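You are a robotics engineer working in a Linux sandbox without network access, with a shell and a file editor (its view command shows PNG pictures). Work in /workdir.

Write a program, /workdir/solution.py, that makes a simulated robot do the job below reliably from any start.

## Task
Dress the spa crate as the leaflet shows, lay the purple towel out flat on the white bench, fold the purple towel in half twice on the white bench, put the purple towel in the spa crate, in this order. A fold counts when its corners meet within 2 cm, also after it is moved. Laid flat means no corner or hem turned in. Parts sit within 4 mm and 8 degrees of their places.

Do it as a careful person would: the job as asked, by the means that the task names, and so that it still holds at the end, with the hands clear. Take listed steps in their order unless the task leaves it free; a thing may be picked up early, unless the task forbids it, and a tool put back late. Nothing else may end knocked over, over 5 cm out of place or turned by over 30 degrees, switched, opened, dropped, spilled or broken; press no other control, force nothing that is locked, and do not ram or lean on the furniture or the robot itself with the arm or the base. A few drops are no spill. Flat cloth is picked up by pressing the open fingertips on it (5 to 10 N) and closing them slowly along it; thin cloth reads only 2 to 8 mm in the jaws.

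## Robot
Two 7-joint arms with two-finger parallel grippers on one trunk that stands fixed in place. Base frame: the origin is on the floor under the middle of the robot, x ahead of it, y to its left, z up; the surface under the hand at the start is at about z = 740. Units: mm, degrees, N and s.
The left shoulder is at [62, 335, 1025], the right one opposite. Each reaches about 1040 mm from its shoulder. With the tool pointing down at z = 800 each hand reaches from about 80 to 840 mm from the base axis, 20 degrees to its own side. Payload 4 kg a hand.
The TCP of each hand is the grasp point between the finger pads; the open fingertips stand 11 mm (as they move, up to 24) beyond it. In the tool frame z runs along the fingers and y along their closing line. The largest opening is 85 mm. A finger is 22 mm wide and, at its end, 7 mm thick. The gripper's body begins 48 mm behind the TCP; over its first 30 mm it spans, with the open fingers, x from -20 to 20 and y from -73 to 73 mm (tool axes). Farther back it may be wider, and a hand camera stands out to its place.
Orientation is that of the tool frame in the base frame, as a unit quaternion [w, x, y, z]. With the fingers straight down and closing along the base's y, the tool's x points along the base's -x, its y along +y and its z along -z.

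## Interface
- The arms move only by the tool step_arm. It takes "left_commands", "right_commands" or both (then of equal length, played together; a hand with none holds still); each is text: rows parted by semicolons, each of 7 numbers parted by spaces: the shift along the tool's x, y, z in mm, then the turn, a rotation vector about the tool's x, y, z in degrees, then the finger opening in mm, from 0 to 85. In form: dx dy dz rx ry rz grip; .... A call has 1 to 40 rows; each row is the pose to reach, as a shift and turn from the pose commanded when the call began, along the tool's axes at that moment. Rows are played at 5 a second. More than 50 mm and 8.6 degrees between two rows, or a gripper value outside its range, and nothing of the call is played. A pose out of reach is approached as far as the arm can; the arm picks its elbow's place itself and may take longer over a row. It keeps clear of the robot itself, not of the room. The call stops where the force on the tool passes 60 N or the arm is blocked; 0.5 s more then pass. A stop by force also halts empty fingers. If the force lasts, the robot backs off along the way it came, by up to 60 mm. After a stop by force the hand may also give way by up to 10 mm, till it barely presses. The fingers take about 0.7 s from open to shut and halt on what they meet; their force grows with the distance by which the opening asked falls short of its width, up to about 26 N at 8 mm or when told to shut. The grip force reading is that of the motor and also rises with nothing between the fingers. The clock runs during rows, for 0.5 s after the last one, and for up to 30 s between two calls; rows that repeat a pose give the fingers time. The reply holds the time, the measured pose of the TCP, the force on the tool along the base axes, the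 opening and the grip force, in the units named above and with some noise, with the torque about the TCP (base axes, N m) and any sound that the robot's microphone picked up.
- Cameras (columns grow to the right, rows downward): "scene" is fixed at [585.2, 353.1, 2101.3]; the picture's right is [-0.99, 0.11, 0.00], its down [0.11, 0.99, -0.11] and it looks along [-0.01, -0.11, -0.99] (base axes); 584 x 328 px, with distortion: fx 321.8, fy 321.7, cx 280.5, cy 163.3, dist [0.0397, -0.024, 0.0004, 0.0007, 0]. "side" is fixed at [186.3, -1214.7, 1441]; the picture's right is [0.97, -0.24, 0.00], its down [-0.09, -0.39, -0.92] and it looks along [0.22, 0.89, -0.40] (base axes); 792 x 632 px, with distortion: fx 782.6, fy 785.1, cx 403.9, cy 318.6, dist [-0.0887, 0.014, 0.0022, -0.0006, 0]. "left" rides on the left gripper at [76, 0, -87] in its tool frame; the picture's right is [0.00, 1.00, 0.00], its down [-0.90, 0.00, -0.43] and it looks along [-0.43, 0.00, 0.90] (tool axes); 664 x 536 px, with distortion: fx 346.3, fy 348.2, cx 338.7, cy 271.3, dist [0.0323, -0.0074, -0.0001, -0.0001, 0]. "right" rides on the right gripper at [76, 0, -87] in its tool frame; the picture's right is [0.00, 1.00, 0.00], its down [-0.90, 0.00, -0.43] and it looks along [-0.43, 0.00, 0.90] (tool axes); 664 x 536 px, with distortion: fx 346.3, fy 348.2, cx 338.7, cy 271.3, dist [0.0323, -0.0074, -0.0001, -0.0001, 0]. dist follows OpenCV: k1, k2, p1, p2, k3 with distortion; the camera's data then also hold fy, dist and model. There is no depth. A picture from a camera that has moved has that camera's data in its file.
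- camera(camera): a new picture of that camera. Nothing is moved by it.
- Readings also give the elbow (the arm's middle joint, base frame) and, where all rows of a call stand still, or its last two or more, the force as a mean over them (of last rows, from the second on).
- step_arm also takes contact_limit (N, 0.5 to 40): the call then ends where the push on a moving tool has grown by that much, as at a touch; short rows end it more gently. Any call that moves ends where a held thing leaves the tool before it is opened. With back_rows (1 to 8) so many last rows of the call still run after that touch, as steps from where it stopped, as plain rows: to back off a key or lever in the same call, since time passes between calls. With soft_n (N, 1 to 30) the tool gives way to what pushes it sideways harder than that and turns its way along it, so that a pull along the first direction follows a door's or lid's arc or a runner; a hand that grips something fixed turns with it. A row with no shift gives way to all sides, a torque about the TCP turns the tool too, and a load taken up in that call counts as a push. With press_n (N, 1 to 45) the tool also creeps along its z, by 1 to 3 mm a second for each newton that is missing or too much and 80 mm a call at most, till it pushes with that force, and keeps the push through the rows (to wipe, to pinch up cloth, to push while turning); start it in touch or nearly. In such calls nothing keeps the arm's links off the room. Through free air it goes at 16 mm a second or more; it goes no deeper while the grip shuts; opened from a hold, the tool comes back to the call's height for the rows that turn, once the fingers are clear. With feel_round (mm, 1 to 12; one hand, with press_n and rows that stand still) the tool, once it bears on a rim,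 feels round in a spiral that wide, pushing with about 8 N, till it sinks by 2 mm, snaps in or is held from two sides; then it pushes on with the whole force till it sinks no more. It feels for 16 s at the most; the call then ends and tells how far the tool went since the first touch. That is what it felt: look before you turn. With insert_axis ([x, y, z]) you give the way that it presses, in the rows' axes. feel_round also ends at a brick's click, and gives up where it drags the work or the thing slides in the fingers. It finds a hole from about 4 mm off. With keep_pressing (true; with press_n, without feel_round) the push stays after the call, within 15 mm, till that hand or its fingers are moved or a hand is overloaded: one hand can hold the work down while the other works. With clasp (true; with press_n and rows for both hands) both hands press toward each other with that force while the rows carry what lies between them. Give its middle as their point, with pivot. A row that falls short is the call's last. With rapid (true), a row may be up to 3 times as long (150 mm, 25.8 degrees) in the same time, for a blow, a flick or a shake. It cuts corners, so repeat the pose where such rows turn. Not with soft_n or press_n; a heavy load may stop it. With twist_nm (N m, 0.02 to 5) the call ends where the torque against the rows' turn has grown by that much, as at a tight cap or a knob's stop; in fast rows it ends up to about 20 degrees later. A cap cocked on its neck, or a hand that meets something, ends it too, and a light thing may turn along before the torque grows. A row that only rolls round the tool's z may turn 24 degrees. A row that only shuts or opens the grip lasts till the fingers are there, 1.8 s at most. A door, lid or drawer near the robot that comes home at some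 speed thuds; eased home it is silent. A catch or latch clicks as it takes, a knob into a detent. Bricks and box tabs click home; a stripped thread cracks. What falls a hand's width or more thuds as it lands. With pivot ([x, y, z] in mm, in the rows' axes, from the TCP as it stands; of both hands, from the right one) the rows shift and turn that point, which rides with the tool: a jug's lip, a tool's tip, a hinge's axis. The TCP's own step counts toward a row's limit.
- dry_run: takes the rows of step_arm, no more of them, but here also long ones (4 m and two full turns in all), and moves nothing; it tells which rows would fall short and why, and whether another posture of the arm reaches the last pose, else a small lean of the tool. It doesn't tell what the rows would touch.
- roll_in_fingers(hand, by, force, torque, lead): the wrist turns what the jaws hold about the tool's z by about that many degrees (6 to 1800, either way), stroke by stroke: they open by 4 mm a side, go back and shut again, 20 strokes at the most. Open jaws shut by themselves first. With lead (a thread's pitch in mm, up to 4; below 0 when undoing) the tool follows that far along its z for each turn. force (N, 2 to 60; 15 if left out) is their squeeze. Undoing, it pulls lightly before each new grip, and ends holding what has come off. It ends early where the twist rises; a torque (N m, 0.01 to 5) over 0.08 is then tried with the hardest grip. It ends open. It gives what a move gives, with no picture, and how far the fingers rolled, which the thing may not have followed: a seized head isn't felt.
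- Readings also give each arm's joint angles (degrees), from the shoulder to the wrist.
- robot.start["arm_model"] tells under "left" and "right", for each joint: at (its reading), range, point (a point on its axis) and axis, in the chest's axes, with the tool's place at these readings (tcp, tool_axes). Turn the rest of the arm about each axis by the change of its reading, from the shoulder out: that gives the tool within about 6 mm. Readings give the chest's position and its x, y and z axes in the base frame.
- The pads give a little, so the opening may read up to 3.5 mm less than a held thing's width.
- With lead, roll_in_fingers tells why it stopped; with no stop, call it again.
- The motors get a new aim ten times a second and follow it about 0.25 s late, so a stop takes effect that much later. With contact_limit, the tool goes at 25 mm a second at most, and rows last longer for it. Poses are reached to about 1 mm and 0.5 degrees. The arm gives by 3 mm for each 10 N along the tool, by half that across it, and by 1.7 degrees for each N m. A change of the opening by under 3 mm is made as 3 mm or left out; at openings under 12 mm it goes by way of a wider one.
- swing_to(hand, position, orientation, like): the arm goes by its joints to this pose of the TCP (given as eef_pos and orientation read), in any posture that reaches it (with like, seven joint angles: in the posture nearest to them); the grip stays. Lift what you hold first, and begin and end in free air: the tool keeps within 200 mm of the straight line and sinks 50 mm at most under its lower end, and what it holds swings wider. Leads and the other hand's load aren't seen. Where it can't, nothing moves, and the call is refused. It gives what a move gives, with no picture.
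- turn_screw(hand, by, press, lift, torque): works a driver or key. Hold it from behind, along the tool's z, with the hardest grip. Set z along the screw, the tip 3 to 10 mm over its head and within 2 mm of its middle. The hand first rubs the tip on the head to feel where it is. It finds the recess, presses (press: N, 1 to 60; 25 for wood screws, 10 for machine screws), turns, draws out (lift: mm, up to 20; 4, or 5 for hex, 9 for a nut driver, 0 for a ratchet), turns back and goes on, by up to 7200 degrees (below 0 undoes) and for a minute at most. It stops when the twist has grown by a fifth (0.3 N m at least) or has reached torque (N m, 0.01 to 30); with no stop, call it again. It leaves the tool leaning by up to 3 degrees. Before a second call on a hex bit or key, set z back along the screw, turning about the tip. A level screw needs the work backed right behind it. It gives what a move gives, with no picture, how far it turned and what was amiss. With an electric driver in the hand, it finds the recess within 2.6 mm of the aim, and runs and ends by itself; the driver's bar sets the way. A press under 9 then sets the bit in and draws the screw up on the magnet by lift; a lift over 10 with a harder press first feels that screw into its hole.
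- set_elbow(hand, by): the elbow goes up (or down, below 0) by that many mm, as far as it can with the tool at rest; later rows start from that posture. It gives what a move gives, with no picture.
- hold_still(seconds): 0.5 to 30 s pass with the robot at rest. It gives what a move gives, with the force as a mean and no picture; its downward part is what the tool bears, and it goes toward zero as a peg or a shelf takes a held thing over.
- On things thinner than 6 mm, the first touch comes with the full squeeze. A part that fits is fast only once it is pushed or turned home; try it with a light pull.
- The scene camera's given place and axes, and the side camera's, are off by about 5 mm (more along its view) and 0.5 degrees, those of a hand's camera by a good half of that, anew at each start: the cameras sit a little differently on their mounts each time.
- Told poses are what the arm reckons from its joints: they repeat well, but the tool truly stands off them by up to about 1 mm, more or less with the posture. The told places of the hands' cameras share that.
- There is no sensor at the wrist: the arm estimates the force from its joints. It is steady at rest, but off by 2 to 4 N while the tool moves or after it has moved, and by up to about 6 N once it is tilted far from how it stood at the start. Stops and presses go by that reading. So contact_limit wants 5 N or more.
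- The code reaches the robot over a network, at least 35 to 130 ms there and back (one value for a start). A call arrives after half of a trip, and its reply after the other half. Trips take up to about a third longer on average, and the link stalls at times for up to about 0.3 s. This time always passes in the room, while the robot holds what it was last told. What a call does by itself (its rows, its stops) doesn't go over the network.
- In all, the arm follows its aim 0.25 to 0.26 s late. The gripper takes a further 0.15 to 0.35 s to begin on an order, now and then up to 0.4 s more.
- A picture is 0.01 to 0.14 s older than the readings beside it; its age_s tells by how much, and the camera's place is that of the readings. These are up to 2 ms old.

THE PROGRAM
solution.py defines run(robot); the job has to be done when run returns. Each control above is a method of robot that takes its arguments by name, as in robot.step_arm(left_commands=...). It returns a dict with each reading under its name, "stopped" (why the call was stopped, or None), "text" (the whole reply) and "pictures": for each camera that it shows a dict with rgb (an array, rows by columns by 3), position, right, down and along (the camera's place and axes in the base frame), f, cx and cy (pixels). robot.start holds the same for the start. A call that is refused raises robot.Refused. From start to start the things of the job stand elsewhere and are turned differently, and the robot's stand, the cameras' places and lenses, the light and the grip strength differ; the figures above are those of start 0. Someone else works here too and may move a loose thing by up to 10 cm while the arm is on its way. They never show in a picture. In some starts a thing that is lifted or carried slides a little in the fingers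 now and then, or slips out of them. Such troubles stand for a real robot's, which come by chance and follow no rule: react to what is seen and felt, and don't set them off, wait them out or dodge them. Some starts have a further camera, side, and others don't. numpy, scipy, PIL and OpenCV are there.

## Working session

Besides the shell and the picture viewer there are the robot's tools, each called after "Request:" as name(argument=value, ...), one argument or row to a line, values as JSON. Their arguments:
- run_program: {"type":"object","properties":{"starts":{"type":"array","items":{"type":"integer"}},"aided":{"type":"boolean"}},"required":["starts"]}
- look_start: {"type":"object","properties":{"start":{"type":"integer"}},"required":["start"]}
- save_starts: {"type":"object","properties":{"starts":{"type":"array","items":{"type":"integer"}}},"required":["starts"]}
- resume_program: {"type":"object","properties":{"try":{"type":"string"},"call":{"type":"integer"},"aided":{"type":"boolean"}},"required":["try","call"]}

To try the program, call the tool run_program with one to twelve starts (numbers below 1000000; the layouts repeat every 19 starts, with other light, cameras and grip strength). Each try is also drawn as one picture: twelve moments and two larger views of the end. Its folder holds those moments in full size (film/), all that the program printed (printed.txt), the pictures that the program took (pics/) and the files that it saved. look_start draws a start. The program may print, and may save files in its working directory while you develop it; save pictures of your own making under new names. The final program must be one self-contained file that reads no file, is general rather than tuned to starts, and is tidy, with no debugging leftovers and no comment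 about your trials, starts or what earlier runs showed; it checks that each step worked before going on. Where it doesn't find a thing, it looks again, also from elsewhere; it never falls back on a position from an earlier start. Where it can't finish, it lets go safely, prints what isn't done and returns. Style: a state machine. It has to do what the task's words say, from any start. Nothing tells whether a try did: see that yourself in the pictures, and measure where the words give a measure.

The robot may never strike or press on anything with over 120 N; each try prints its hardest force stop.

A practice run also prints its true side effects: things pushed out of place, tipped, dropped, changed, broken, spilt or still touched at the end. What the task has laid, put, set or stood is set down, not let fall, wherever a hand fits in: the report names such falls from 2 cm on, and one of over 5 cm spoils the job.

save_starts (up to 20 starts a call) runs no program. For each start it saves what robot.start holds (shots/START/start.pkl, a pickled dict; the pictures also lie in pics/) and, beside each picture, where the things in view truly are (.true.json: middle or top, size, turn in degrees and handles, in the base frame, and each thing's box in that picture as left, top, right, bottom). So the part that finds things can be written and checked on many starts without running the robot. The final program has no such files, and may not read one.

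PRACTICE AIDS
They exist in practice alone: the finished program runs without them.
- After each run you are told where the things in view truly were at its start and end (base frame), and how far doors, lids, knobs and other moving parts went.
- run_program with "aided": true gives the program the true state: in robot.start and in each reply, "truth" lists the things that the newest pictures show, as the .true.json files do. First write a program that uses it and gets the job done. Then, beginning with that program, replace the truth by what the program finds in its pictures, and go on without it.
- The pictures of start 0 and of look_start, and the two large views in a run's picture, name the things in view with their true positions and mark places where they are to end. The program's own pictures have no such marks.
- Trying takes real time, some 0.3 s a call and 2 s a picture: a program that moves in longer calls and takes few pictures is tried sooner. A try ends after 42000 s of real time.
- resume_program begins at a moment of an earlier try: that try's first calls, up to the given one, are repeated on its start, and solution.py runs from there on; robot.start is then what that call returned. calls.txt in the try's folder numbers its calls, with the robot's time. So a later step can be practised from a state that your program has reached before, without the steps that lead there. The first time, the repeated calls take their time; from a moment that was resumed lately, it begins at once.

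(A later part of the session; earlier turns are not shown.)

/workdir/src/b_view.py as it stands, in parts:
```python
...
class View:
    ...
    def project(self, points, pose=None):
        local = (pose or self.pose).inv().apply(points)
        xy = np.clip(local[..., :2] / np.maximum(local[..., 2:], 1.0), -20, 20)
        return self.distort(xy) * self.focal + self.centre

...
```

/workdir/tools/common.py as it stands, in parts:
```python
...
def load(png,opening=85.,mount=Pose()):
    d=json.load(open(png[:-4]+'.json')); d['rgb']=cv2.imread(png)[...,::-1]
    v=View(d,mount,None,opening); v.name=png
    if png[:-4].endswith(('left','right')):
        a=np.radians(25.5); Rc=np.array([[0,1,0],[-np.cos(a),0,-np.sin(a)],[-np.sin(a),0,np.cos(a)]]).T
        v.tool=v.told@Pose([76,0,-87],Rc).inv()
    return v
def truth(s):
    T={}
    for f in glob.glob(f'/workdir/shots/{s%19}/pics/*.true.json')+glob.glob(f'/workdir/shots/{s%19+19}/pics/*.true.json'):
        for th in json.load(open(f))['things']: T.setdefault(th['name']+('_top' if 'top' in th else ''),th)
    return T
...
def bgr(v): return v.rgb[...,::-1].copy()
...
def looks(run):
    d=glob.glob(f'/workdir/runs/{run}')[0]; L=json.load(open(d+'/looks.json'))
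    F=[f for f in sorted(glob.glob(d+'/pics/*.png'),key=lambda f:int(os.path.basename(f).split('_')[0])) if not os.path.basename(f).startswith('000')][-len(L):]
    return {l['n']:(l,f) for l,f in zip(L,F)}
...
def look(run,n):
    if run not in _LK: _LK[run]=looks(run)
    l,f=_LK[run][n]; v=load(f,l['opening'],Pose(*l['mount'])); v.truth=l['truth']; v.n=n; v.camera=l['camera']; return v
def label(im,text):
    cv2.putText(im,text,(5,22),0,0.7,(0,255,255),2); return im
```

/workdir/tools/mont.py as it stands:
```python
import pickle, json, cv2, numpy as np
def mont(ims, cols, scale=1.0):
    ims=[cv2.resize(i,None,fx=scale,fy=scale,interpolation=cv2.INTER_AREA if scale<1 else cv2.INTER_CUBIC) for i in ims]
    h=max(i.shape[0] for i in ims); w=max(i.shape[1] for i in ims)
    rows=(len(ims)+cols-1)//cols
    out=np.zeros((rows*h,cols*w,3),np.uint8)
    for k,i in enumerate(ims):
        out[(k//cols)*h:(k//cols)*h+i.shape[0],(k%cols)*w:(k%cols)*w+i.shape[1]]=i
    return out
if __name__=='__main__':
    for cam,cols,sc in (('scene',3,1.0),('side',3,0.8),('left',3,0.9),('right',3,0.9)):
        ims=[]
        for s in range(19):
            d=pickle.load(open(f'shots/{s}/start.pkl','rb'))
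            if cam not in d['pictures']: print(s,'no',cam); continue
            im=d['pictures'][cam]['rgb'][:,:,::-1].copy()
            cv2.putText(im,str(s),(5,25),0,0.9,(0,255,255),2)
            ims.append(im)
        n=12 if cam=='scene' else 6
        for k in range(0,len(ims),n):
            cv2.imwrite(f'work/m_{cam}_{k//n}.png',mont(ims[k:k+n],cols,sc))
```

```bash
cd /workdir; cat src/e_towel.py
```

```text
# ---------------------------------------------------------------- the towel as it shows

LONG, SHORT = 418.0, 273.0
DIAGONAL = np.hypot(LONG, SHORT)
CLOTH_Z = BENCH_Z + 3
BITE = 37.0


@dataclass
class Tip:
    """A corner of an outline: its place, the ways in which the outline leaves it, and how much of its point is missing."""
    place: np.ndarray
    arms: np.ndarray
    blunt: float

    @property
    def angle(self):
        return angle_between(*self.arms)

    @property
    def inward(self):
        return unit(self.arms.sum(0))

    @property
    def flaw(self):
        """Below 1 for the clean right angle of a corner that lies flat."""
        return max(abs(self.angle - 90) / 20, self.blunt / 7)

    def arm(self, way):
        return self.arms[np.argmax(self.arms @ way)]


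class Outline:
    """What all the views agree on of the towel's outline at a height."""

    def __init__(self, views, z=CLOTH_Z):
        self.views, self.area, self.tips, self.whole = views, 0.0, [], False
        coarse = Grid((150, -450), (1000, 820), 5.0)
        mask, _ = self.draw(coarse, views, z)
        if mask.sum() < 20:
            return
        grid = Grid(coarse.xy[mask].min(0) - 20, coarse.xy[mask].max(0) + 20, 1.0)
        mask, seen = self.draw(grid, views, z)
        self.grid, self.depth = grid, ndimage.distance_transform_edt(mask) - ndimage.distance_transform_edt(~mask)
        rim = max(cv2.findContours(mask.astype(np.uint8), cv2.RETR_EXTERNAL, cv2.CHAIN_APPROX_NONE)[0], key=len)[:, 0, ::-1]
        length = np.cumsum(norm(rim - np.roll(rim, 1, 0)))
        marks = np.arange(0.0, length[-1])
        cut = np.interp(marks, length, ndimage.binary_dilation(~seen, iterations=4)[tuple(rim.T)]) > 0
        rim = grid.place(np.stack([np.interp(marks, length, column) for column in rim.T], -1))
        self.rim = np.column_stack([rim, np.full(len(rim), BENCH_Z)])
        self.area, self.middle, self.whole = float(mask.sum()), at(grid.xy[mask].mean(0), BENCH_Z), cut.mean() < 0.004
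        ahead, behind = (np.roll(self.rim, k, 0) - self.rim for k in (-28, 28))
        angle = angle_between(ahead, behind)
        angle[sample(mask, grid.index(self.rim + (ahead + behind) / 4)[:, ::-1]) < 0.5] = 180
        sharpest = (angle < 135) & (angle == ndimage.minimum_filter1d(angle, 45, mode="wrap"))
        sharpest &= ~ndimage.maximum_filter1d(cut, 50, mode="wrap")
        self.tips = [self.tip_at(k) for k in np.flatnonzero(sharpest & ~np.roll(sharpest, 1))]

    @staticmethod
    def draw(grid, views, z):
        shown = np.array([grid.draw(view, ~view.hidden, z) > 0.9 for view in views])
        purple = np.array([grid.draw(view, view.mask("purple"), z) > 0.5 for view in views])
        return largest(ndimage.binary_opening((purple | ~shown).all(0) & shown.any(0))), shown.any(0)

    def tip_at(self, index):
        middles, arms = [], []
        for side in (1, -1):
            points = self.rim[(index + side * np.arange(7, 40)) % len(self.rim)]
            way = np.linalg.svd(points - points.mean(0))[2][0]
            middles.append(points.mean(0))
            arms.append(way * np.sign(way @ (points[-1] - points[0])))
        along = np.linalg.lstsq(np.array([arms[0], -arms[1]]).T, middles[1] - middles[0], rcond=None)[0][0]
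        point = middles[0] + along * arms[0]
        blunt = norm(self.rim - point).min()
        return Tip(point if blunt < 4 else self.rim[index], np.array(arms), blunt)

    def mismatch(self, view, place):
        """The share of the surroundings of a place in which a later view shows otherwise."""
        grid = Grid(place[:2] - 45, place[:2] + 45, 2.0)
        depth = sample(self.depth, self.grid.index(grid.xy)[..., ::-1], -20)
        clear = (grid.draw(view, ~view.hidden, CLOTH_Z) > 0.9) & ((depth > 6) | (depth < -14))
        wrong = (grid.draw(view, view.mask("purple"), CLOTH_Z) > 0.5) != (depth > 0)
        return max(wrong[part].sum() / (part.sum() + 30) for part in (clear & (depth > 0), clear & (depth < 0)))

    def tip_near(self, place, within):
        tip = min(self.tips, key=lambda tip: norm((tip.place - place)[:2]), default=None)
        return tip if tip and norm((tip.place - place)[:2]) < within else None

    @cached_property
    def box(self):
        """The smallest box round it: its frame, with y along the longer side and x away from the robot, and its size."""
        middle, size, angle = cv2.minAreaRect(self.rim[:, :2].astype(np.float32))
        return Pose(at(middle, BENCH_Z), turn(UP, wrap(angle + 90 * (size[0] > size[1]), 180))), np.sort(size)

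    def corners(self):
        """The tips in the box's corners: near right, near left, far right, far left; None if one is missing."""
        frame, size = self.box
        tips = [self.tip_near(frame.apply(at(np.multiply(way, size) / 2, 0)), 60) for way in product((-1, 1), (-1, 1))]
        return tips if all(tips) else None

    def is_flat(self):
        """Whether the whole towel shows, with four clean corners."""
        tips = self.corners()
        if not tips or self.area < 0.975 * LONG * SHORT or max(tip.flaw for tip in tips) > 1:
            return False
        sides = [(0, 1, LONG), (2, 3, LONG), (0, 2, SHORT), (1, 3, SHORT)]
        return all(norm(tips[i].place - tips[j].place) > 0.96 * length for i, j, length in sides)

    def is_folded(self, folds):
        """Whether it has the shape of the towel after so many folds."""
        size = self.box[1]
        return bool(self.corners()) and size[0] < 175 and (390 < size[1] < 450 if folds == 1 else 190 < size[1] < 260)

    def hem_hidden(self, start, end):
        """The share of the way between two tips along which no edge can be followed in the pictures."""
        way = unit(end - start)
        along, across = np.arange(25.0, norm(end - start) - 25, 2.5), np.arange(-44.0, 45)
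        points = start + along[:, None, None] * way + across[:, None] * np.cross(UP, way) + 6 * UP
        strips = [sample(view.tones["light"], view.project(points)) for view in self.views]
        steps = np.max([np.abs(ndimage.gaussian_filter(strip, (1.5, 1), order=(0, 1))) for strip in strips], axis=0)
        missed = ends = np.where(np.abs(across) < 16, 0, np.inf)
        for row in steps:
            missed = ndimage.minimum_filter1d(missed, 3) + (row < 0.025)
        return (missed + ends).min() / len(steps)

    def long_edge(self):
        """The two tips most likely to be the ends of a long hem that lies on top, and the doubt about them (below 2: little)."""
        best = (None, np.inf)
        for pair in combinations(self.tips, 2):
            way = pair[1].place - pair[0].place
            if not LONG - 70 < norm(way) < LONG + 30:
                continue
            ends = sorted(min(max(tip.flaw, angle_between(tip.arm(side * way), side * way) / 20), 2.2 + (tip.angle > 100))
                          for tip, side in zip(pair, (1, -1)))
            doubt = ends[0] + 0.4 * ends[1] + max(norm(way) - LONG - 6, (LONG - norm(way)) / 2.5, 0) / 12
            doubt += 6 * max(self.hem_hidden(pair[0].place, pair[1].place) - 0.05, 0)
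            best = min(best, (pair, doubt), key=lambda option: option[1])
        return best


def hanging_tips(view, under):
    """The lines of sight to the points that hang down from a towel held over a place."""
    mask = largest(ndimage.binary_opening(view.mask("purple")))
    if mask.sum() < 300:
        return []
    rim = max(cv2.findContours(mask.astype(np.uint8), cv2.RETR_EXTERNAL, cv2.CHAIN_APPROX_NONE)[0], key=len)[:, 0]
    lines, facing = view.rays(rim), unit(at(under - view.pose.p, 0))
    slope = ndimage.gaussian_filter1d(lines[:, 2] / np.maximum(lines @ facing, 0.05), 2, mode="wrap")
    tips = (slope == ndimage.minimum_filter1d(slope, 41, mode="wrap")) & (sample(ndimage.binary_dilation(view.hidden, iterations=2), rim) < 0.5)
    return lines[tips]


def lowest_point(views, under):
    """The lowest point of a hanging towel on which two views agree, or None."""
    eyes, points = [view.pose.p for view in views], []
    for lines in product(*[hanging_tips(view, under) for view in views]):
        across = [np.eye(3) - np.outer(line, line) for line in lines]
        point = np.linalg.lstsq(sum(across), sum(part @ eye for part, eye in zip(across, eyes)), rcond=None)[0]
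        miss = 2 * norm(across[0] @ (point - eyes[0]))
        if miss < 15 and norm((point - under)[:2]) < 140 and under[2] - DIAGONAL - 25 < point[2] < under[2] - SHORT + 30:
            points.append((point[2] + 2 * miss, point))
    return min(points, key=lambda option: option[0], default=(0, None))[1]


# ---------------------------------------------------------------- handling cloth

def finger_pose(point, axes, opening=0.0):
    """The tool's pose with the middle of the fingertips over the point and their lowest edge at its height."""
    drop = 11 * np.abs(axes[..., 2, 0]) + (opening / 2 + 5) * np.abs(axes[..., 2, 1])
    return Pose(point + drop[..., None] * UP - tip_reach(opening) * axes[..., 2], axes)


def cloth_axes(side, lean, swing):
    """As tool_axes; then the fingertips are swung along a level vector, by its length in degrees."""
    return from_rotvec(np.cross(swing, UP)) @ tool_axes(side, lean)


def comfort(arm, tools, opening, solids):
    """Zero for poses that the arm reaches with ease and with room to spare, else less."""
    room = clearance(tools, opening, solids)
    return 2 * np.minimum(arm.ease(tools) - 16, 0) + 1.5 * np.minimum(room - 14, 0) + 10 * np.minimum(room - 4, 0)


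def carry_pose(arm, solids, point, side, swing=0 * UP, opening=0.0, like=None):
    """The pose that holds cloth at a point, leaning no more than reach and room ask for, and its merit."""
    lean, roll = np.array(list(product(np.arange(-30.0, 66, 5), np.arange(-30.0, 31, 5)))).T
    axes = cloth_axes(side, lean, swing + roll[:, None] * heading(side + 90))
    tools = finger_pose(point, axes)
    merit = comfort(arm, tools, opening, solids) - 0.12 * np.abs(lean) - 0.2 * np.abs(roll)
    if like:
        merit -= 0.1 * angle_between(axes[..., 2], like.R[:, 2])
    return tools[merit.argmax()], merit.max()


@dataclass
class Pinch:
    """One finger presses on the spot; the other comes in from outside the cloth's edge."""
    spot: np.ndarray
    outward: np.ndarray
    opening: float
    side: float
    axes: np.ndarray
    merit: float

    def tool(self, opening):
        return finger_pose(self.spot + self.outward * opening / 2, self.axes, opening)


PINCH_LEANS = np.arange(-25.0, 51, 5)


def pinch_merits(arm, solids, tools, opening):
    """For tool poses with the leans of a pinch along their last dimension."""
    return comfort(arm, tools, opening, solids) - 0.25 * np.abs(PINCH_LEANS)


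def plan_pinch(arm, solids, spot, outward, opening, roll=0.0, turns=(0,), later=()):
    """The best pinch, given the places (point, outward way) to which it will be carried."""
    options = []
    for twist, flank in product(turns, (90, -90)):
        way = turn(UP, twist) @ outward
        side = bearing(way) + flank
        axes = cloth_axes(side, PINCH_LEANS, -roll * way)
        tools = finger_pose(spot + way * opening / 2, axes, opening)
        wrist = arm.solve(tools)[0][:, 6]
        merit = np.minimum(pinch_merits(arm, solids, tools, opening), pinch_merits(arm, solids, tools.moved(75 * UP), opening))
        merit -= 0.3 * abs(twist) + 0.02 * np.abs(wrist)
        for point, onward in later:
            merit += 0.5 * carry_pose(arm, solids, point, bearing(onward) + flank)[1]
            merit -= np.maximum(np.abs(wrist - arm.sign[6] * wrap(bearing(onward) - bearing(way))) - 155, 0)
        options.append(Pinch(spot, way, opening, side, axes[merit.argmax()], merit.max()))
    return max(options, key=lambda pinch: pinch.merit)


def lay_path(depth):
    """How far behind their last place and how high the hands pass as they trail a hanging cloth out on the bench."""
    return np.array([(depth + 95, depth + 25), (depth + 25, depth - 15), (depth - 35, depth - 50), (45, 30), (0, 5)])


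def plan_lay(arms, scene, corners):
    """Where to lay a cloth down, so that it lies free and the hands get at its corners.

    Gives a frame with its y along the held line, toward the left hand, and its x into the cloth.
    The corners are given in that frame: near right, far right, far left, near left."""
    depth, along = np.vstack([np.linspace(a, b, 5)[:-1] for a, b in zip(corners, np.roll(corners, -1, 0))]).T
    path, things = lay_path(depth.max()), scene.things()
    shape = np.vstack([np.stack([back + np.maximum(depth - height, 0), along, np.maximum(height - depth, 0)], -1)
                       for back, height in path[[1, 2, 4]]])
    x, y, yaw = np.array(list(product(np.arange(235.0, 520, 14), np.arange(430.0, 660, 7), np.arange(-63.0, 31, 7)))).T
    frames = Pose(np.stack([x, y, np.full(len(x), BENCH_Z)], -1), turn(UP, yaw))
    lying = frames.apply(shape[shape[:, 2] < 10])
    margin = np.minimum(lying[..., 0] - 220, 780 - lying[..., 1]).min(1)
    frames, margin = frames[margin > 0], margin[margin > 0]
    hands = frames.apply([(path[0, 0], side * along.max(), path[0, 1] + up) for side in (-1, 1) for up in (0, 100)])
    room = np.min([np.minimum(solid.distance(frames.apply(shape)).min(1) - 12, solid.distance(hands).min(1) - 60)
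                   for solid in things], axis=0)
    reach = norm((hands[:, 0] - arms["right"].shoulder)[:, :2])
    merit = sum(np.minimum(3 * gap, 0.3 * np.minimum(gap, 40) + 25) for gap in (room, margin))
    close = norm((frames.apply([(-30, along.max() - 25, 0)])[:, 0] - arms["left"].shoulder)[:, :2])
    merit -= 0.15 * np.maximum(reach - 900, 0) + 0.25 * np.abs(frames.yaw) + 0.3 * np.maximum(390 - close, 0)
    best = np.argsort(-merit)[:300]
    frames, merit = frames[best], merit[best]
    for hand, corner, flanks in (("right", corners[0], [90]), ("right", corners[1], [90]), ("left", corners[3], [90, -90])):
        spots = frames.apply([at(corner + 30 * unit(corners.mean(0) - corner), 0)])
        tools = [finger_pose(spots, tool_axes(frames.yaw[:, None] + flank, PINCH_LEANS), 38) for flank in flanks]
        merit += np.max([pinch_merits(arms[hand], [*SURROUNDINGS, *things], tool, 38) for tool in tools], axis=(0, 2))
    return frames[merit.argmax()]
```

```bash
cd /workdir; cat > tools/lt <<'EOF'
#!/bin/bash
# lt run starts... : the towel part of the logs, at most N lines each
r=$1; shift
for s in "$@"; do W=${W:-140} SKIP="elbow|release|lay at|RESULT|out of reach|swing_to|^(spread|lay_out|catch|hang)${MORE:+|$MORE}" /workdir/tools/lg $r $s | awk '/^==/{print} /^turn_to| see /{f=1} f' | head -${N:-30}; done
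EOF
chmod +x tools/lt; N=40 tools/lt 018 12 | tail -n +12; N=16 tools/lt 018 13
```

```text
 see #343 a1.011 box [284 419] doubt 0.5 [c1@1, c2@3] T 345,317,3 621,340,3 586,752,3 315,727,8 open 1.00 top 9
fold_lengthwise #343 t=725 
 pinch #349 [l [353 713] c3@40 lean 0 m-3, r [381 345] c0@46 lean 15 m-8] [(7, 3.1), (6, 3.7)] [5.0, 4.3]
 see #356 a0.506 box [141 435] folds 1 OFF 7 +1,-1,24 / +6,-4,16
fold_across #356 t=758 
 pinch #360 [l [565 377] c1@65 lean 6 m-0] [(4, 0.8)] [10.9]
 LOST at [fold_across] [9.6, 48.5]
 see #370 a0.335 box [166 388] folds 1 OFF 14 -9,-11,8 / +6,-1,17
 mismatch #372 0.15
 pinch #374 [l [298 444] c0@72 lean 25 m-6] [(18, 6.2)] [18.8]
 lowest #380 [542 426 970] err [ 85 -25 17]
 lowest #386 [449 416 891] err [-20 -43 24]
 lowest #392 [585 450 894] err [-25 -41 25]
 see #406 a0.682 box [276 402] doubt 2.5 [c2@0, c1@10] T 278,656,3 305,698,4 527,355,5 263,282,8 open 0.68 top 36
 pinch #412 [l [303 648] c0@27 lean 0 m-4, r [485 365] c2@43 lean 30 m-20] [(16, 6.6), (5, 2.8)] [8.2, 6.9]
 see #424 a0.629 box [240 438] doubt 0.5 [c3@2, c0@3] T 431,776,4 475,706,12 369,308,7 568,384,3 open 0.64 top 20
 pinch #430 [l [406 742] c0@42 lean 20 m-9, r [525 397] c3@45 lean 40 m-24] [(5, 3.3), (4, 4.7)] [4.3, 4.3]
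 see #442 a1.018 box [282 421] doubt 0.4 [c2@2, c1@1] T 323,727,7 599,722,5 590,308,3 319,317,13 open 1.00 top 13
fold_lengthwise #442 t=962 
 pinch #448 [l [359 707] c0@41 lean 0 m-5, r [352 338] c3@39 lean 10 m-5] [(8, 3.2), (7, 3.9)] [7.3, 3.6]
 see #455 a0.535 box [148 437] folds 1 OFF 23 -23,-1,10 / -12,-7,9
fold_across #455 t=995 
 pinch #459 [l [541 348] c3@53 lean 6 m-0] [(5, 0.9)] [9.9]
 LOST at [fold_across] [8.9, 47.9]
 see #469 a0.359 box [152 400] folds 1 OFF 27 -26,-7,24 / -9,-14,9
 pinch #473 [l [569 605] c0@29 lean 0 m-2] [(10, 5.7)] [5.3]
 lowest #480 [622 349 999] err [-91 29 -27]
 see #493 a0.417 box [183 410] doubt 1.5 [c3@86, c1@71] T 310,702,43 326,723,24 449,342,3 328,382,21 open 0.42 top 43
END t=1111 T 310,702,43 326,723,24 449,342,3 328,382,21 open 0.42 top 43 gaps 01:26
== 13
turn_to_towel #229 t=472 
 see #233 a0.275 box [166 248] doubt inf [] T 538,374,6 651,383,4 772,407,7 551,434,36 open 0.28 top 63
 pinch #237 [l [570 500] c3@68 lean 0 m-1] [(12, 5.9)] [6.1]
 lowest #245 [ 572 424 1019] err [2 1 2]
 see #258 a0.534 box [265 375] doubt 2.9 [c1@0, c2@1] T 471,488,3 258,310,3 510,551,3 376,638,23 open 0.52 top 31
 pinch #264 [l [471 566] c2@42 lean 0 m-4, r [255 353] c1@43 lean 5 m-7] None [48.5, 48.1]
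 LOST at [spread, pinch, pinch] [48.5, 48.1]
 see #269 a0.527 box [262 374] doubt 3.0 [c1@1, c2@2] T 471,488,3 258,310,3 510,551,3 376,638,23 open 0.52 top 31
 pinch #273 [l [264 353] c1@43 lean 25 m-14] [(11, 2.4)] [6.1]
 lowest #280 [571 443 925] err [ 3 7 -2]
 lowest #287 [549 391 919] err [1 1 2]
 see #300 a0.604 box [279 409] doubt 2.1 [c2@1, c1@6] T 414,641,7 288,750,16 525,455,7 306,288,10 open 0.60 top 37
 pinch #306 [l [295 712] c1@38 lean 25 m-15, r [483 453] c2@42 lean 50 m-84] None [48.5, 48.5]
 LOST at [spread, pinch, pinch] [48.5, 48.5]
 see #315 a0.605 box [278 411] doubt 2.1 [c2@2, c1@8] T 414,641,7 288,750,16 525,455,7 306,288,10 open 0.60 top 37
```

```bash
cd /workdir; cat src/f_rig.py; sed -n 1,200p src/a_base.py | grep -n -E "^def |^class |^    def |^[A-Z_, ]+ = " 
```

```text
# ---------------------------------------------------------------- moving

PARKS = {"left": Pose((430, 540, 1100), tool_axes(10, 12)), "right": Pose((440, -370, 1100), tool_axes(15, 12))}


class Rig:
    """The robot's controls in terms of poses in the base frame."""

    def __init__(self, robot):
        self.robot = robot
        self.reading = dict(robot.start)
        chest = np.array(robot.start["chest position"], float)
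        self.arms = {hand: Arm(robot.start["arm_model"][hand], chest) for hand in HANDS}
        self.grip = {hand: min(85.0, self.opening(hand)) for hand in HANDS}
        self.mount = {hand: Pose() for hand in HANDS}
        self.fell_short = False

    def pose(self, hand):
        w, x, y, z = self.reading[hand + "_orientation"]
        return Pose(self.reading[hand + "_eef_pos"], Rotation.from_quat([x, y, z, w]).as_matrix())

    def opening(self, hand):
        return self.reading[hand + "_opening"]

    def force(self, hand):
        return np.array(self.reading[hand + "_force"], float)

    def joints(self, hand):
        return np.array(self.reading[hand + "_joint angles"], float)

    def swivel(self, hand):
        angles = np.arange(-120.0, 121.0, 3.0)
        elbows = [self.arms[hand].solve(self.pose(hand), angle)[2] for angle in angles]
        return angles[np.argmin(norm(np.array(elbows) - self.reading[hand + "_elbow"]))]

    def look(self, camera):
        picture = self.robot.camera(camera=camera)["pictures"][camera]
        if camera not in HANDS:
            return View(picture)
        return View(picture, self.mount[camera], self.pose(camera), self.opening(camera))

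    def note(self, reply):
        self.reading.update(reply)
        return reply["stopped"]

    def play(self, rows, **options):
        """Plays {hand: [(pose, opening), ...]}; gives the reason of a stop, or None."""
        count = max(len(track) for track in rows.values())
        origin = {hand: self.pose(hand) for hand in rows}
        for first in range(0, count, 40):
            commands = {}
            for hand, track in rows.items():
                track = (track + track[-1:] * count)[first:min(count, first + 40)]
                back = origin[hand].inv()
                steps = [(back @ pose, grip) for pose, grip in track]
                commands[hand + "_commands"] = "; ".join(
                    " ".join("%.2f" % v for v in (*step.p, *rotvec(step.R), grip)) for step, grip in steps)
                origin[hand], self.grip[hand] = track[-1]
            stopped = self.note(self.robot.step_arm(**commands, **options))
            self.fell_short = "out of reach" in self.reading["text"]
            if stopped or self.fell_short:
                return stopped or "out of reach"
        return None

    def track(self, hand, poses, grip=None, step=45.0, swing=8.0, start=None):
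        """Rows that lead through the poses, each of at most `step` mm and `swing` degrees."""
        grip = self.grip[hand] if grip is None else grip
        rows, last = [], start or self.pose(hand)
        for pose in poses:
            count = int(np.ceil(max(norm(pose.p - last.p) / step, norm(rotvec(last.R.T @ pose.R)) / swing, 1e-6)))
            rows += [(between(last, pose, k / count), grip) for k in range(1, count + 1)]
            last = pose
        return rows

    def move(self, hand, *poses, grip=None, step=45.0, swing=8.0, rest=0, **options):
        rows = self.track(hand, poses, grip, step, swing)
        return self.play({hand: rows + rows[-1:] * rest}, **options)

    def together(self, paths, step=25.0, **options):
        """Leads the hands through {hand: [pose, ...]}, so that they reach their poses at the same times."""
        rows, last = {hand: [] for hand in paths}, {hand: self.pose(hand) for hand in paths}
        for leg in zip(*paths.values()):
            count = max(len(self.track(hand, [pose], step=step, start=last[hand])) for hand, pose in zip(paths, leg))
            for hand, pose in zip(paths, leg):
                rows[hand] += [(between(last[hand], pose, k / count), self.grip[hand]) for k in range(1, count + 1)]
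                last[hand] = pose
        return self.play(rows, **options)

    def shift(self, hand, by, **options):
        return self.move(hand, self.pose(hand).moved(by), **options)

    def set_grip(self, hand, grip, rows=1, **options):
        """Takes the fingers to an opening, evenly over so many rows."""
        here = self.pose(hand)
        widths = np.linspace(min(85.0, self.opening(hand)), grip, rows + 1)[1:]
        return self.play({hand: [(here, max(0.0, width)) for width in widths]}, **options)

    def sweep(self, hand, start, goal, solids):
        """Poses from start to goal, by the roll and the detour that keep the joints free and the hand clear."""
        arm, axis = self.arms[hand], np.cross(start.R[:, 2], goal.R[:, 2])
        lean = unit(axis) * angle_between(start.R[:, 2], goal.R[:, 2])
        roll = rotvec((from_rotvec(lean) @ start.R).T @ goal.R)[2]
        middle = (start.p + goal.p) / 2
        outward = unit(at(middle - arm.shoulder, 0))
        inward = (at(arm.shoulder + 520 * outward, middle[2]) - middle) * 0.7
        upright = np.cross(unit(start.R[:, 2] + goal.R[:, 2]), unit(0.4 * outward - UP)) * 57
        options = []
        for whole, bulge, swing in product((roll, roll - 360 * np.sign(roll)), (0 * UP, inward), (0 * UP, upright)):
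            count = int(np.ceil(max((norm(goal.p - start.p) + 2 * norm(bulge)) / 45,
                                    (np.hypot(norm(lean), whole) + 2 * norm(swing)) / 8, 1e-6)))
            share = np.linspace(0, 1, count + 1)[:, None]
            arc = np.sin(np.pi * share)
            path = Pose(start.p + share * (goal.p - start.p) + arc * bulge,
                        from_rotvec(arc * swing) @ from_rotvec(share * lean) @ start.R @ from_rotvec(share * whole * UP))
            last = np.unwrap(arm.solve(path)[0][:, 6], period=360)
            last += 360 * np.round((self.joints(hand)[6] - last[0]) / 360)
            ease = np.minimum(arm.ease(path), 160 - np.abs(last))[count // 6:]
            room = clearance(path, self.grip[hand], solids)
            options.append((min(ease.min(), 14) + 3 * min(room.min(), 15) - 0.15 * count, path))
        path = max(options, key=lambda option: option[0])[1]
        return [path[k] for k in range(1, len(path.p))]

    def route(self, hand, goal, height, solids, grip=None, step=45.0):
        """Rows up to a height, across and down to the goal."""
        here = self.pose(hand)
        start, end = here.at_height(max(here.p[2], height)), goal.at_height(max(goal.p[2], height))
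        poses = [start] * int(start.p[2] > here.p[2] + 1) + self.sweep(hand, start, end, solids)
        return self.track(hand, poses + [goal] * int(end.p[2] > goal.p[2] + 1), grip, step + 0.1, 8.1)

    def swing(self, hand, goal):
        """Goes by the joints into the usual posture, elbow up; tells whether it did."""
        x, y, z, w = Rotation.from_matrix(goal.R).as_quat().tolist()
        try:
            return not self.note(self.robot.swing_to(hand=hand, position=goal.p.tolist(), orientation=[w, x, y, z],
                                                     like=self.arms[hand].solve(goal)[0].tolist()))
        except self.robot.Refused:
            return False

    def travel(self, goals, height, solids, grip=None, step=45.0):
        """Takes each hand to its goal over everything lower than the height; tells whether they got there."""
        for hand in goals:
            if abs(self.swivel(hand)) > 20 and self.pose(hand).p[2] > BENCH_Z + 90:
                self.note(self.robot.set_elbow(hand=hand, by=200))
        stopped = self.play({hand: self.route(hand, goal, height, solids, grip, step) for hand, goal in goals.items()})
        if self.fell_short:
            for hand, goal in goals.items():
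                if not self.is_at(hand, goal):
                    self.move(hand, self.pose(hand).at_height(max(self.pose(hand).p[2], 1020)))
                    self.swing(hand, PARKS[hand])
                    stopped = self.play({hand: self.route(hand, goal, height, solids, grip, step)})
        return (not stopped or self.fell_short) and all(self.is_at(hand, goal) for hand, goal in goals.items())

    def is_at(self, hand, goal):
        miss = goal.inv() @ self.pose(hand)
        return norm(miss.p) < 6 and norm(rotvec(miss.R)) < 3
11:HANDS = ("left", "right")
12:UP = np.array([0.0, 0.0, 1.0])
13:BENCH_Z = 740.0
18:def unit(v):
23:def norm(v):
27:def turn(axis, degrees):
31:def rotvec(matrix):
35:def from_rotvec(degrees):
39:def angle_between(a, b):
43:def heading(degrees):
48:def bearing(v):
53:def wrap(degrees, period=360.0):
57:def at(xy, z):
61:class Pose:
64:    def __init__(self, p=(0, 0, 0), R=np.eye(3)):
69:    def __matmul__(self, other):
72:    def __getitem__(self, index):
75:    def inv(self):
79:    def apply(self, points):
85:    def moved(self, shift):
88:    def backed(self, mm):
91:    def at_height(self, z):
94:    def nudged(self, change, axes=np.eye(3)):
99:    def yaw(self):
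103:    def stack(poses):
107:def tool_axes(side, lean=0.0):
115:def box_corners(low, high):
119:def between(a, b, share):
125:class Arm:
128:    def __init__(self, model, chest):
139:    def solve(self, pose, swivel=0.0):
166:    def ease(self, pose):
173:def tip_reach(opening):
```

```bash
cd /workdir; cat tools/lk.py; python3 - <<'EOF'
import json
for run,lo,hi in (('018_start7',296,302),('018_start12',359,365),('018_start12',458,464),('018_start17',366,371)):
    print(run,[(l['n'],l['camera']) for l in json.load(open(f'runs/{run}/looks.json')) if lo<=l['n']<=hi])
EOF
```

```text
#!/usr/bin/env python3
"""lk.py cols scale run:n,n,n ..."""
exec(open('/workdir/tools/common.py').read())
ims=[]
for a in sys.argv[3:]:
    run,ns=a.split(':')
    for n in ns.split(','):
        v=look(run,int(n)); ims.append(label(bgr(v),run.split('start')[1]+' #'+n))
cv2.imwrite('/workdir/work/a.png',mont(ims,int(sys.argv[1]),float(sys.argv[2])))
018_start7 [(299, 'left')]
018_start12 [(362, 'left')]
018_start12 [(461, 'left')]
018_start17 [(369, 'left')]
```

```bash
cd /workdir; python3 tools/lk.py 2 0.75 018_start7:299 018_start12:362,461 018_start17:369
```

```text
(no output)
```

View /workdir/work/a.png

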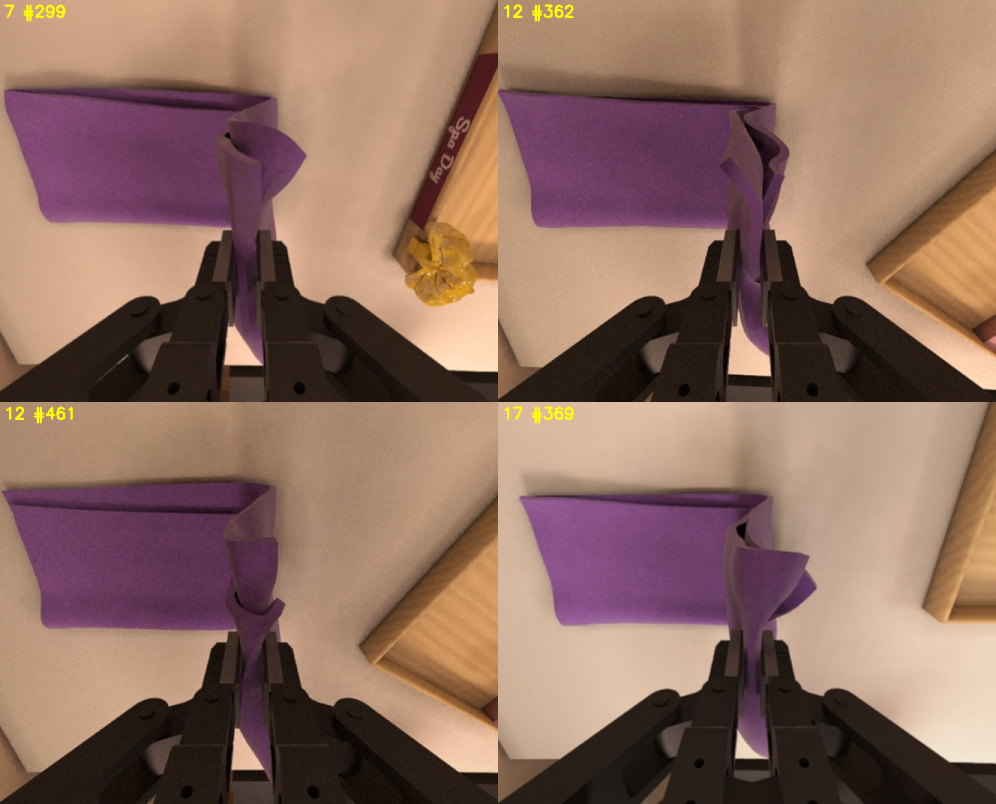

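```bash
cd /workdir; python3 - <<'EOF'
import json
L=json.load(open('runs/018_start2/looks.json'))
print(L[-1]['truth']['purple towel'])
EOF
ls runs/018_start2 runs/018_start2/film; tail -5 runs/018_start2/calls.txt | cut -c1-200; ls runs | tr '\n' ' '; sed -n 107,114p src/a_base.py; sed -n 173,176p src/a_base.py
```

```text
{'name': 'purple towel', 'centre': [523.0, 98.0, 761.0], 'corners': [[639.0, 96.0, 762.0], [473.0, 205.0, 772.0], [415.0, 83.0, 768.0], [570.0, -8.0, 759.0]], 'top_z': 788.0, 'own_corners': [[553.0, -7.0, 750.0], [542.0, 13.0, 748.0], [552.0, -7.0, 762.0], [570.0, -8.0, 759.0]], 'lies_open': 0.25}
runs/018_start2:
calls.txt
film
film.png
log.txt
looks.json
pics
printed.txt
solution.py

runs/018_start2/film:
00_0s.png
01_28s.png
02_60s.png
03_94s.png
04_119s.png
05_154s.png
06_211s.png
07_268s.png
08_337s.png
09_418s.png
10_566s.png
11_696s.png
305 688.1 s step_arm
306 688.2 s camera
307 691.4 s step_arm
308 691.4 s camera
309 696.1 s step_arm
002_start3 003_start0 004_start0 004_start1 004_start2 004_start3 005_start0 005_start10 005_start13 005_start15 005_start3 005_start5 005_start6 005_start8 007_start11 007_start14 007_start3 007_start5 008_start0 008_start11 008_start14 009_start0 009_start1 009_start11 009_start13 009_start14 009_start15 009_start3 009_start6 009_start8 009_start9 010_start0 010_start1 010_start2 010_start3 010_start4 010_start5 011_start10 011_start11 011_start12 011_start13 011_start15 011_start16 011_start18 011_start4 011_start6 011_start7 011_start8 011_start9 012_start13 013_start0 013_start1 013_start11 013_start3 013_start4 013_start8 014_start0 014_start1 014_start10 014_start11 014_start2 014_start3 014_start4 014_start5 014_start6 014_start7 014_start8 014_start9 015_start0 015_start1 015_start10 015_start2 015_start3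 015_start5 016_start1 017_start0 017_start1 017_start10 017_start11 017_start2 017_start3 017_start4 017_start5 017_start6 017_start7 017_start8 017_start9 018_start0 018_start12 018_start13 018_start14 018_start15 018_start16 018_start17 018_start18 018_start2 018_start3 018_start4 018_start7 def tool_axes(side, lean=0.0):
    """Fingers down, the camera on the side `side` (degrees), the fingertips swung that way by `lean`."""
    side, lean = np.broadcast_arrays(np.asarray(side, float), np.radians(lean))
    out, c, s = heading(side), np.cos(lean)[..., None], np.sin(lean)[..., None]
    x, z = c * out + s * UP, s * out - c * UP
    return np.stack([x, np.cross(z, x), z], -1)


def tip_reach(opening):
    """How far the fingertips stand beyond the TCP."""
    return 24.2 - 57.15 + np.sqrt(57.15 ** 2 - (opening / 2 - 5.5) ** 2)
```

```bash
cd /workdir; python3 - <<'EOF'
exec(open('/workdir/tools/common.py').read())
import json
ims=[]
for run,lo,hi in (('018_start2',282,289),('018_start2',298,303),('018_start17',371,378),('018_start15',343,349)):
    ns=[l['n'] for l in json.load(open(f'runs/{run}/looks.json')) if lo<=l['n']<=hi][-3:]
    for n in ns:
        v=look(run,n); k=np.array(v.truth['purple towel']['own_corners']); im=bgr(v)
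        c=v.project(k.mean(0)[None])[0]; s=4; r=45
        M=np.array([[s,0,-(c[0]-r)*s],[0,s,-(c[1]-r)*s]],float)
        im=cv2.warpAffine(im,M,(2*r*s,2*r*s),flags=cv2.INTER_CUBIC)
        for p in v.project(k): cv2.circle(im,tuple(int(x) for x in (p-c+r)*s),3,(0,255,255),1)
        ims.append(label(im,run.split('start')[1]+' #%d'%n))
cv2.imwrite('/workdir/work/a.png',mont(ims,4,0.8))
EOF
```

```text
(no output)
```

View /workdir/work/a.png

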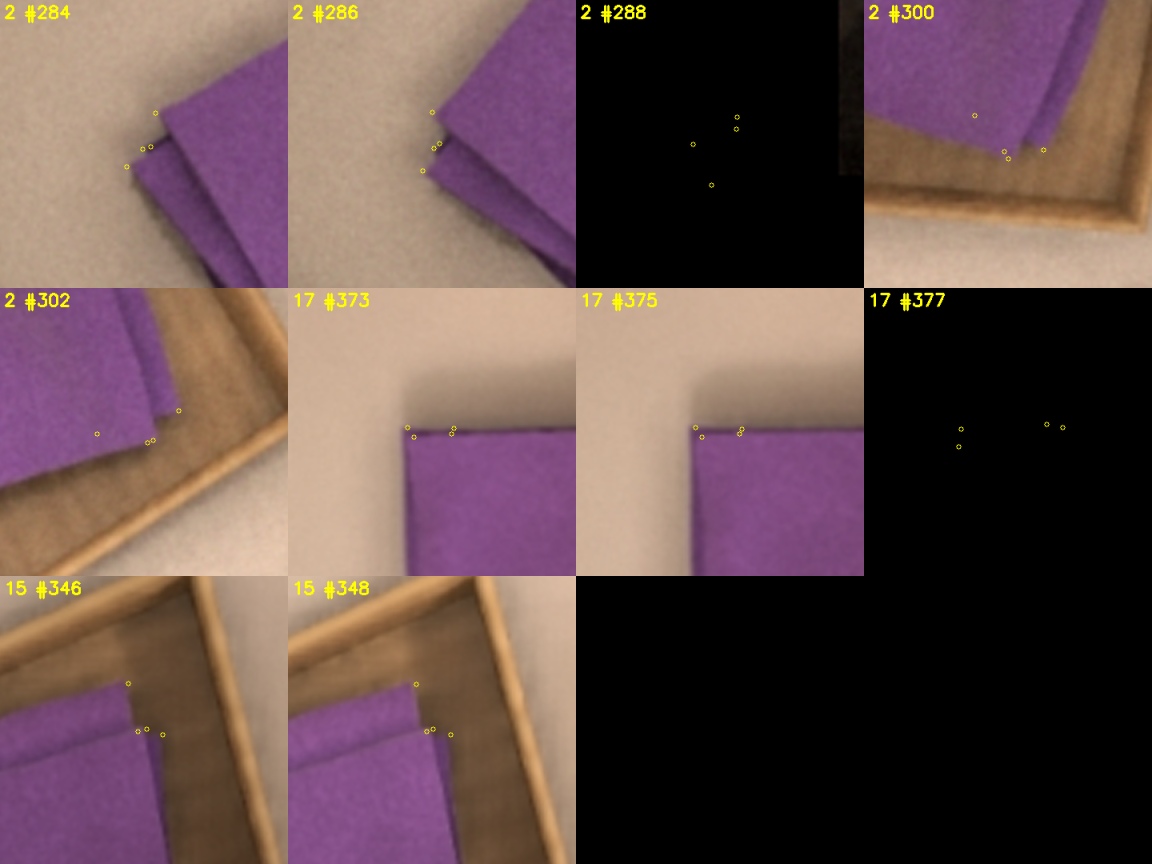

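```bash
cd /workdir; head -3 runs/016_start1/calls.txt; wc -l runs/016_start1/calls.txt; cat tools/res.py; cat work/state.py | cut -c1-300; grep -h -E "^(fold_|stow)" runs/01[457]_start*/log.txt -H | sed 's/runs.//; s/.log.txt//; s/real=.*//' | tr '\n' ';'
```

```text
1 1.2 s step_arm
2 7.2 s step_arm
3 9.4 s swing_to
104 runs/016_start1/calls.txt
#!/usr/bin/env python3
"""res.py run start... : state for resumed programs -> work/state.py"""
exec(open('/workdir/work/u2.py').read().split("if __name__")[0])
S={}
for s in map(int,sys.argv[2:]):
    run='%s_start%d'%(sys.argv[1],s); L=json.load(open('runs/%s/looks.json'%run)); st=pickle.load(open('shots/%d/start.pkl'%(s%38),'rb'))
    m={l['camera']:l['mount'] for l in L if l['camera'] in HANDS}; T={}
    for l in L: T.update(l['truth'])
    sc=scene_of(s); c=T['spa crate']
    S[s]=dict(model=json.loads(json.dumps(st['arm_model'],default=lambda a:a.tolist())),chest=list(map(float,st['chest position'])),mount=m,crate=(c['centre'],c['yaw']),leaflet=(sc.leaflet.p.tolist(),float(sc.leaflet.yaw)))
open('work/state.py','w').write('STATES = %r\n'%S+'''
def resume(robot, place=(400, 480)):
    s = STATES[START]; robot.start = dict(robot.start, arm_model=s['model']); robot.start.setdefault('chest position', s['chest'])
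    job = Job(Spy(robot)); sc = job.scene; JOB[0] = job
    job.rig.mount = {h: Pose(*m) for h, m in s['mount'].items()}
    sc.crate, sc.leaflet = (Pose(at(p, 740), turn(UP, y)) for p, y in (s['crate'], s['leaflet']))
    sc.seated = {p: p.seat() for p in PARTS}; job.towel_place = at(place, 740)
    return job
''')
STATES = {0: {'model': {'left': {'at': [27.06, 26.51, 47.17, 89.45, -20.03, 72.85, -156.9], 'range': [[-175.0, 175.0], [-126.0, 126.0], [-175.0, 175.0], [2.0, 145.0], [-175.0, 175.0], [-117.0, 117.0], [-175.0, 175.0]], 'point': [[60.0, 330.0, -128.4], [62.4, 334.8, 0.0], [149.0, 297.7, 188.3], [234.

def resume(robot, place=(400, 480)):
    s = STATES[START]; robot.start = dict(robot.start, arm_model=s['model']); robot.start.setdefault('chest position', s['chest'])
    job = Job(Spy(robot)); sc = job.scene; JOB[0] = job
    job.rig.mount = {h: Pose(*m) for h, m in s['mount'].items()}
    sc.crate, sc.leaflet = (Pose(at(p, 740), turn(UP, y)) for p, y in (s['crate'], s['leaflet']))
    sc.seated = {p: p.seat() for p in PARTS}; job.towel_place = at(place, 740)
    return job
015_start1:fold_lengthwise #79 t=211 ;015_start1:fold_across #92 t=244 ;015_start1:stow #104 t=269 ;015_start2:fold_lengthwise #94 t=249 ;015_start2:fold_across #108 t=283 ;015_start2:stow #121 t=308 ;015_start2:stow #132 t=332 ;015_start2:stow #143 t=354 ;015_start2:stow #154 t=378 ;015_start2:stow #165 t=399 ;015_start3:fold_lengthwise #143 t=345 ;015_start3:fold_across #156 t=377 ;015_start3:stow #168 t=400 ;015_start5:fold_lengthwise #96 t=227 ;015_start5:fold_across #109 t=259 ;015_start5:stow #121 t=283 ;017_start1:fold_lengthwise #267 t=619 ;017_start1:fold_across #281 t=656 ;017_start1:stow #293 t=681 ;
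```

```bash
cd /workdir; sed -n 1,135p src/g_dress.py
```

```text
# ---------------------------------------------------------------- the job: looking round

class GiveUp(Exception):
    """A step has failed too often."""


class Lookout:
    """Keeps the scene up to date with the hands' cameras."""

    def __init__(self, robot):
        self.rig, self.scene, self.tries = Rig(robot), Scene(), Counter()

    def count(self, what, limit):
        self.tries[what] += 1
        if self.tries[what] > limit:
            raise GiveUp("%s failed %d times" % (what, limit))

    def park(self, *hands):
        goals = {hand: PARKS[hand] for hand in hands if not self.rig.is_at(hand, PARKS[hand])}
        if goals:
            self.rig.travel(goals, 1000, self.scene.solids())

    def go(self, hand, goal, height=CLEAR_Z + 35, **options):
        """Takes one hand to a pose, with the other out of its way."""
        self.park(*set(HANDS) - {hand})
        return self.rig.travel({hand: goal}, height, self.scene.solids(), **options)

    def view(self, hand, target, distance, slant, unlike=(), rolled=False, grip=85):
        goal = plan_view(self.rig.arms[hand], self.scene, target, distance, slant, self.rig.pose(hand),
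                         [] if rolled else [view.pose.p for view in unlike], [view.tool for view in unlike] * rolled)
        self.go(hand, goal, grip=grip)
        return self.rig.look(hand)

    def barred(self, view):
        """The pixels where no part is to be sought: off the bench, on the leaflet's drawings, on the crate's label."""
        barred = view.hidden | ~view.cover(box_corners((198, -400, BENCH_Z), (978, 780, BENCH_Z + 70)))
        barred |= view.cover(self.scene.leaflet.apply(on_leaflet([(-215, 15), (215, 15), (215, 300), (-215, 300)])))
        return barred

    def covers(self, view, held=()):
        """The pixels where the crate may be hidden."""
        solids = [solid for part in PARTS if self.scene.place_of(part) for solid in part_solids(part, self.scene.place_of(part))]
        towel = ndimage.binary_dilation(ndimage.binary_opening(view.mask("purple"), iterations=2), iterations=6)
        return np.any([view.hidden, towel] + [view.cover(solid.corners(), 2) for solid in [*solids, *held]], axis=0)

    def find_crate(self, views):
        crate, score = locate(views, CRATE_MARKS, np.arange(0.0, 360, 4))
        if score > 1.4:
            self.scene.crate = crate
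        return score > 1.4

    def follow_crate(self, view, held=()):
        """Fits the crate to a view, where it stood or else wherever it now shows; tells whether it fits."""
        known = self.scene.crate
        for anew in (False, True):
            if not anew or self.find_crate([view, self.rig.look("scene")]):
                crate, _, agreed, shown = fit_crate([view], self.scene.crate, covers=[self.covers(view, held)])
                if agreed > max(45, 0.7 * shown):
                    self.scene.crate = crate
                    return True
        self.scene.crate = known
        return False

    def crate_has_moved(self, view, held=()):
        crate, _, agreed, shown = fit_crate([view], self.scene.crate, covers=[self.covers(view, held)])
        return shown > 70 and (agreed < 0.4 * shown or agreed > 0.75 * shown and norm(crate.p - self.scene.crate.p) > 7)

    def watch_crate(self, hand, held=lambda: (), grip=85):
        """Looks at the whole crate until its edges fit; gives that view."""
        views = []
        for _ in range(5):
            views.append(self.view(hand, self.scene.crate.p, 370, 10, views[-2:], rolled=True, grip=grip))
            if self.follow_crate(views[-1], held()):
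                return views[-1]
        raise GiveUp("the crate's edges don't show")

    def calibrate(self, hand):
        """Finds how the hand's camera sits on its mount, from three views of the crate with the wrist rolled."""
        views = []
        for _ in range(8):
            views = views[-2:] + [self.view(hand, self.scene.crate.p, 400, 16, views[-2:], rolled=True)]
            self.find_crate(views[-1:])
            crate, mount, agreed, shown = fit_crate(views, self.scene.crate, calibrate=True)
            if len(views) == 3 and agreed > max(200, 0.75 * shown):
                self.scene.crate, self.rig.mount[hand] = crate, mount
                for view in views:
                    view.pose = view.told @ mount
                return views
        raise GiveUp("the crate's edges don't show")

    def find_parts(self, views):
        """Notes the loose parts that the views show, and gives those that two of them agree on."""
        barred, sure = [self.barred(view) for view in views], []
        for part in (part for part in PARTS if part not in self.scene.seated):
            patches = [patch for patch in map(Patch.find, views, [part] * len(views), barred) if patch]
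            patches.sort(key=lambda patch: -patch.area * (1.2 - patch.cut.mean()))
            patches = [patch for patch in patches if norm(patch.place - patches[0].place) < 90][:3]
            if len(patches) > 1 or patches and part not in self.scene.loose:
                pose, fits = pose_part(part, patches)
                if len(patches) > 1 and fits:
                    sure.append(part)
                if part in sure or part not in self.scene.loose:
                    self.scene.loose[part] = pose
        return sure

    def find_fixtures(self, views):
        """Notes the leaflet, the board and the towel's heap, to keep clear of them."""
        scene, grid = self.scene, Grid((200, -400), (980, 780), 5.0)
        scene.leaflet = locate(views, LEAFLET_MARKS, np.arange(-135.0, -44, 3))[0]
        scene.board = locate(views, BOARD_MARKS, np.arange(-180.0, 0, 3))[0]
        heap = np.sum([grid.draw(view, view.mask("purple"), BENCH_Z + 20) for view in views], 0) > 0.6
        if heap.any():
            middle, size, angle = cv2.minAreaRect(grid.xy[largest(heap)].astype(np.float32))
            scene.towel = Solid(Pose(at(middle, BENCH_Z), turn(UP, angle)), (size[0] / 2, size[1] / 2, 25))


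# ---------------------------------------------------------------- the job: dressing the crate

class Dresser(Lookout):
    """The states that dress the crate. Each state gives the next."""

    def survey(self):
        rig = self.rig
        rig.play({hand: rig.track(hand, [rig.pose(hand).at_height(max(rig.pose(hand).p[2], 1100))], 85) for hand in HANDS})
        self.park(*HANDS)
        for hand in HANDS:
            rig.swing(hand, PARKS[hand])
        views = [rig.look(camera) for camera in ("scene", *HANDS)]
        self.find_fixtures(views)
        while not self.find_crate(views):
            self.count("finding the crate", 3)
            views.append(self.view("right", at((550, 100), BENCH_Z), 550, 20, views[3:]))
        views += self.calibrate("left")
```

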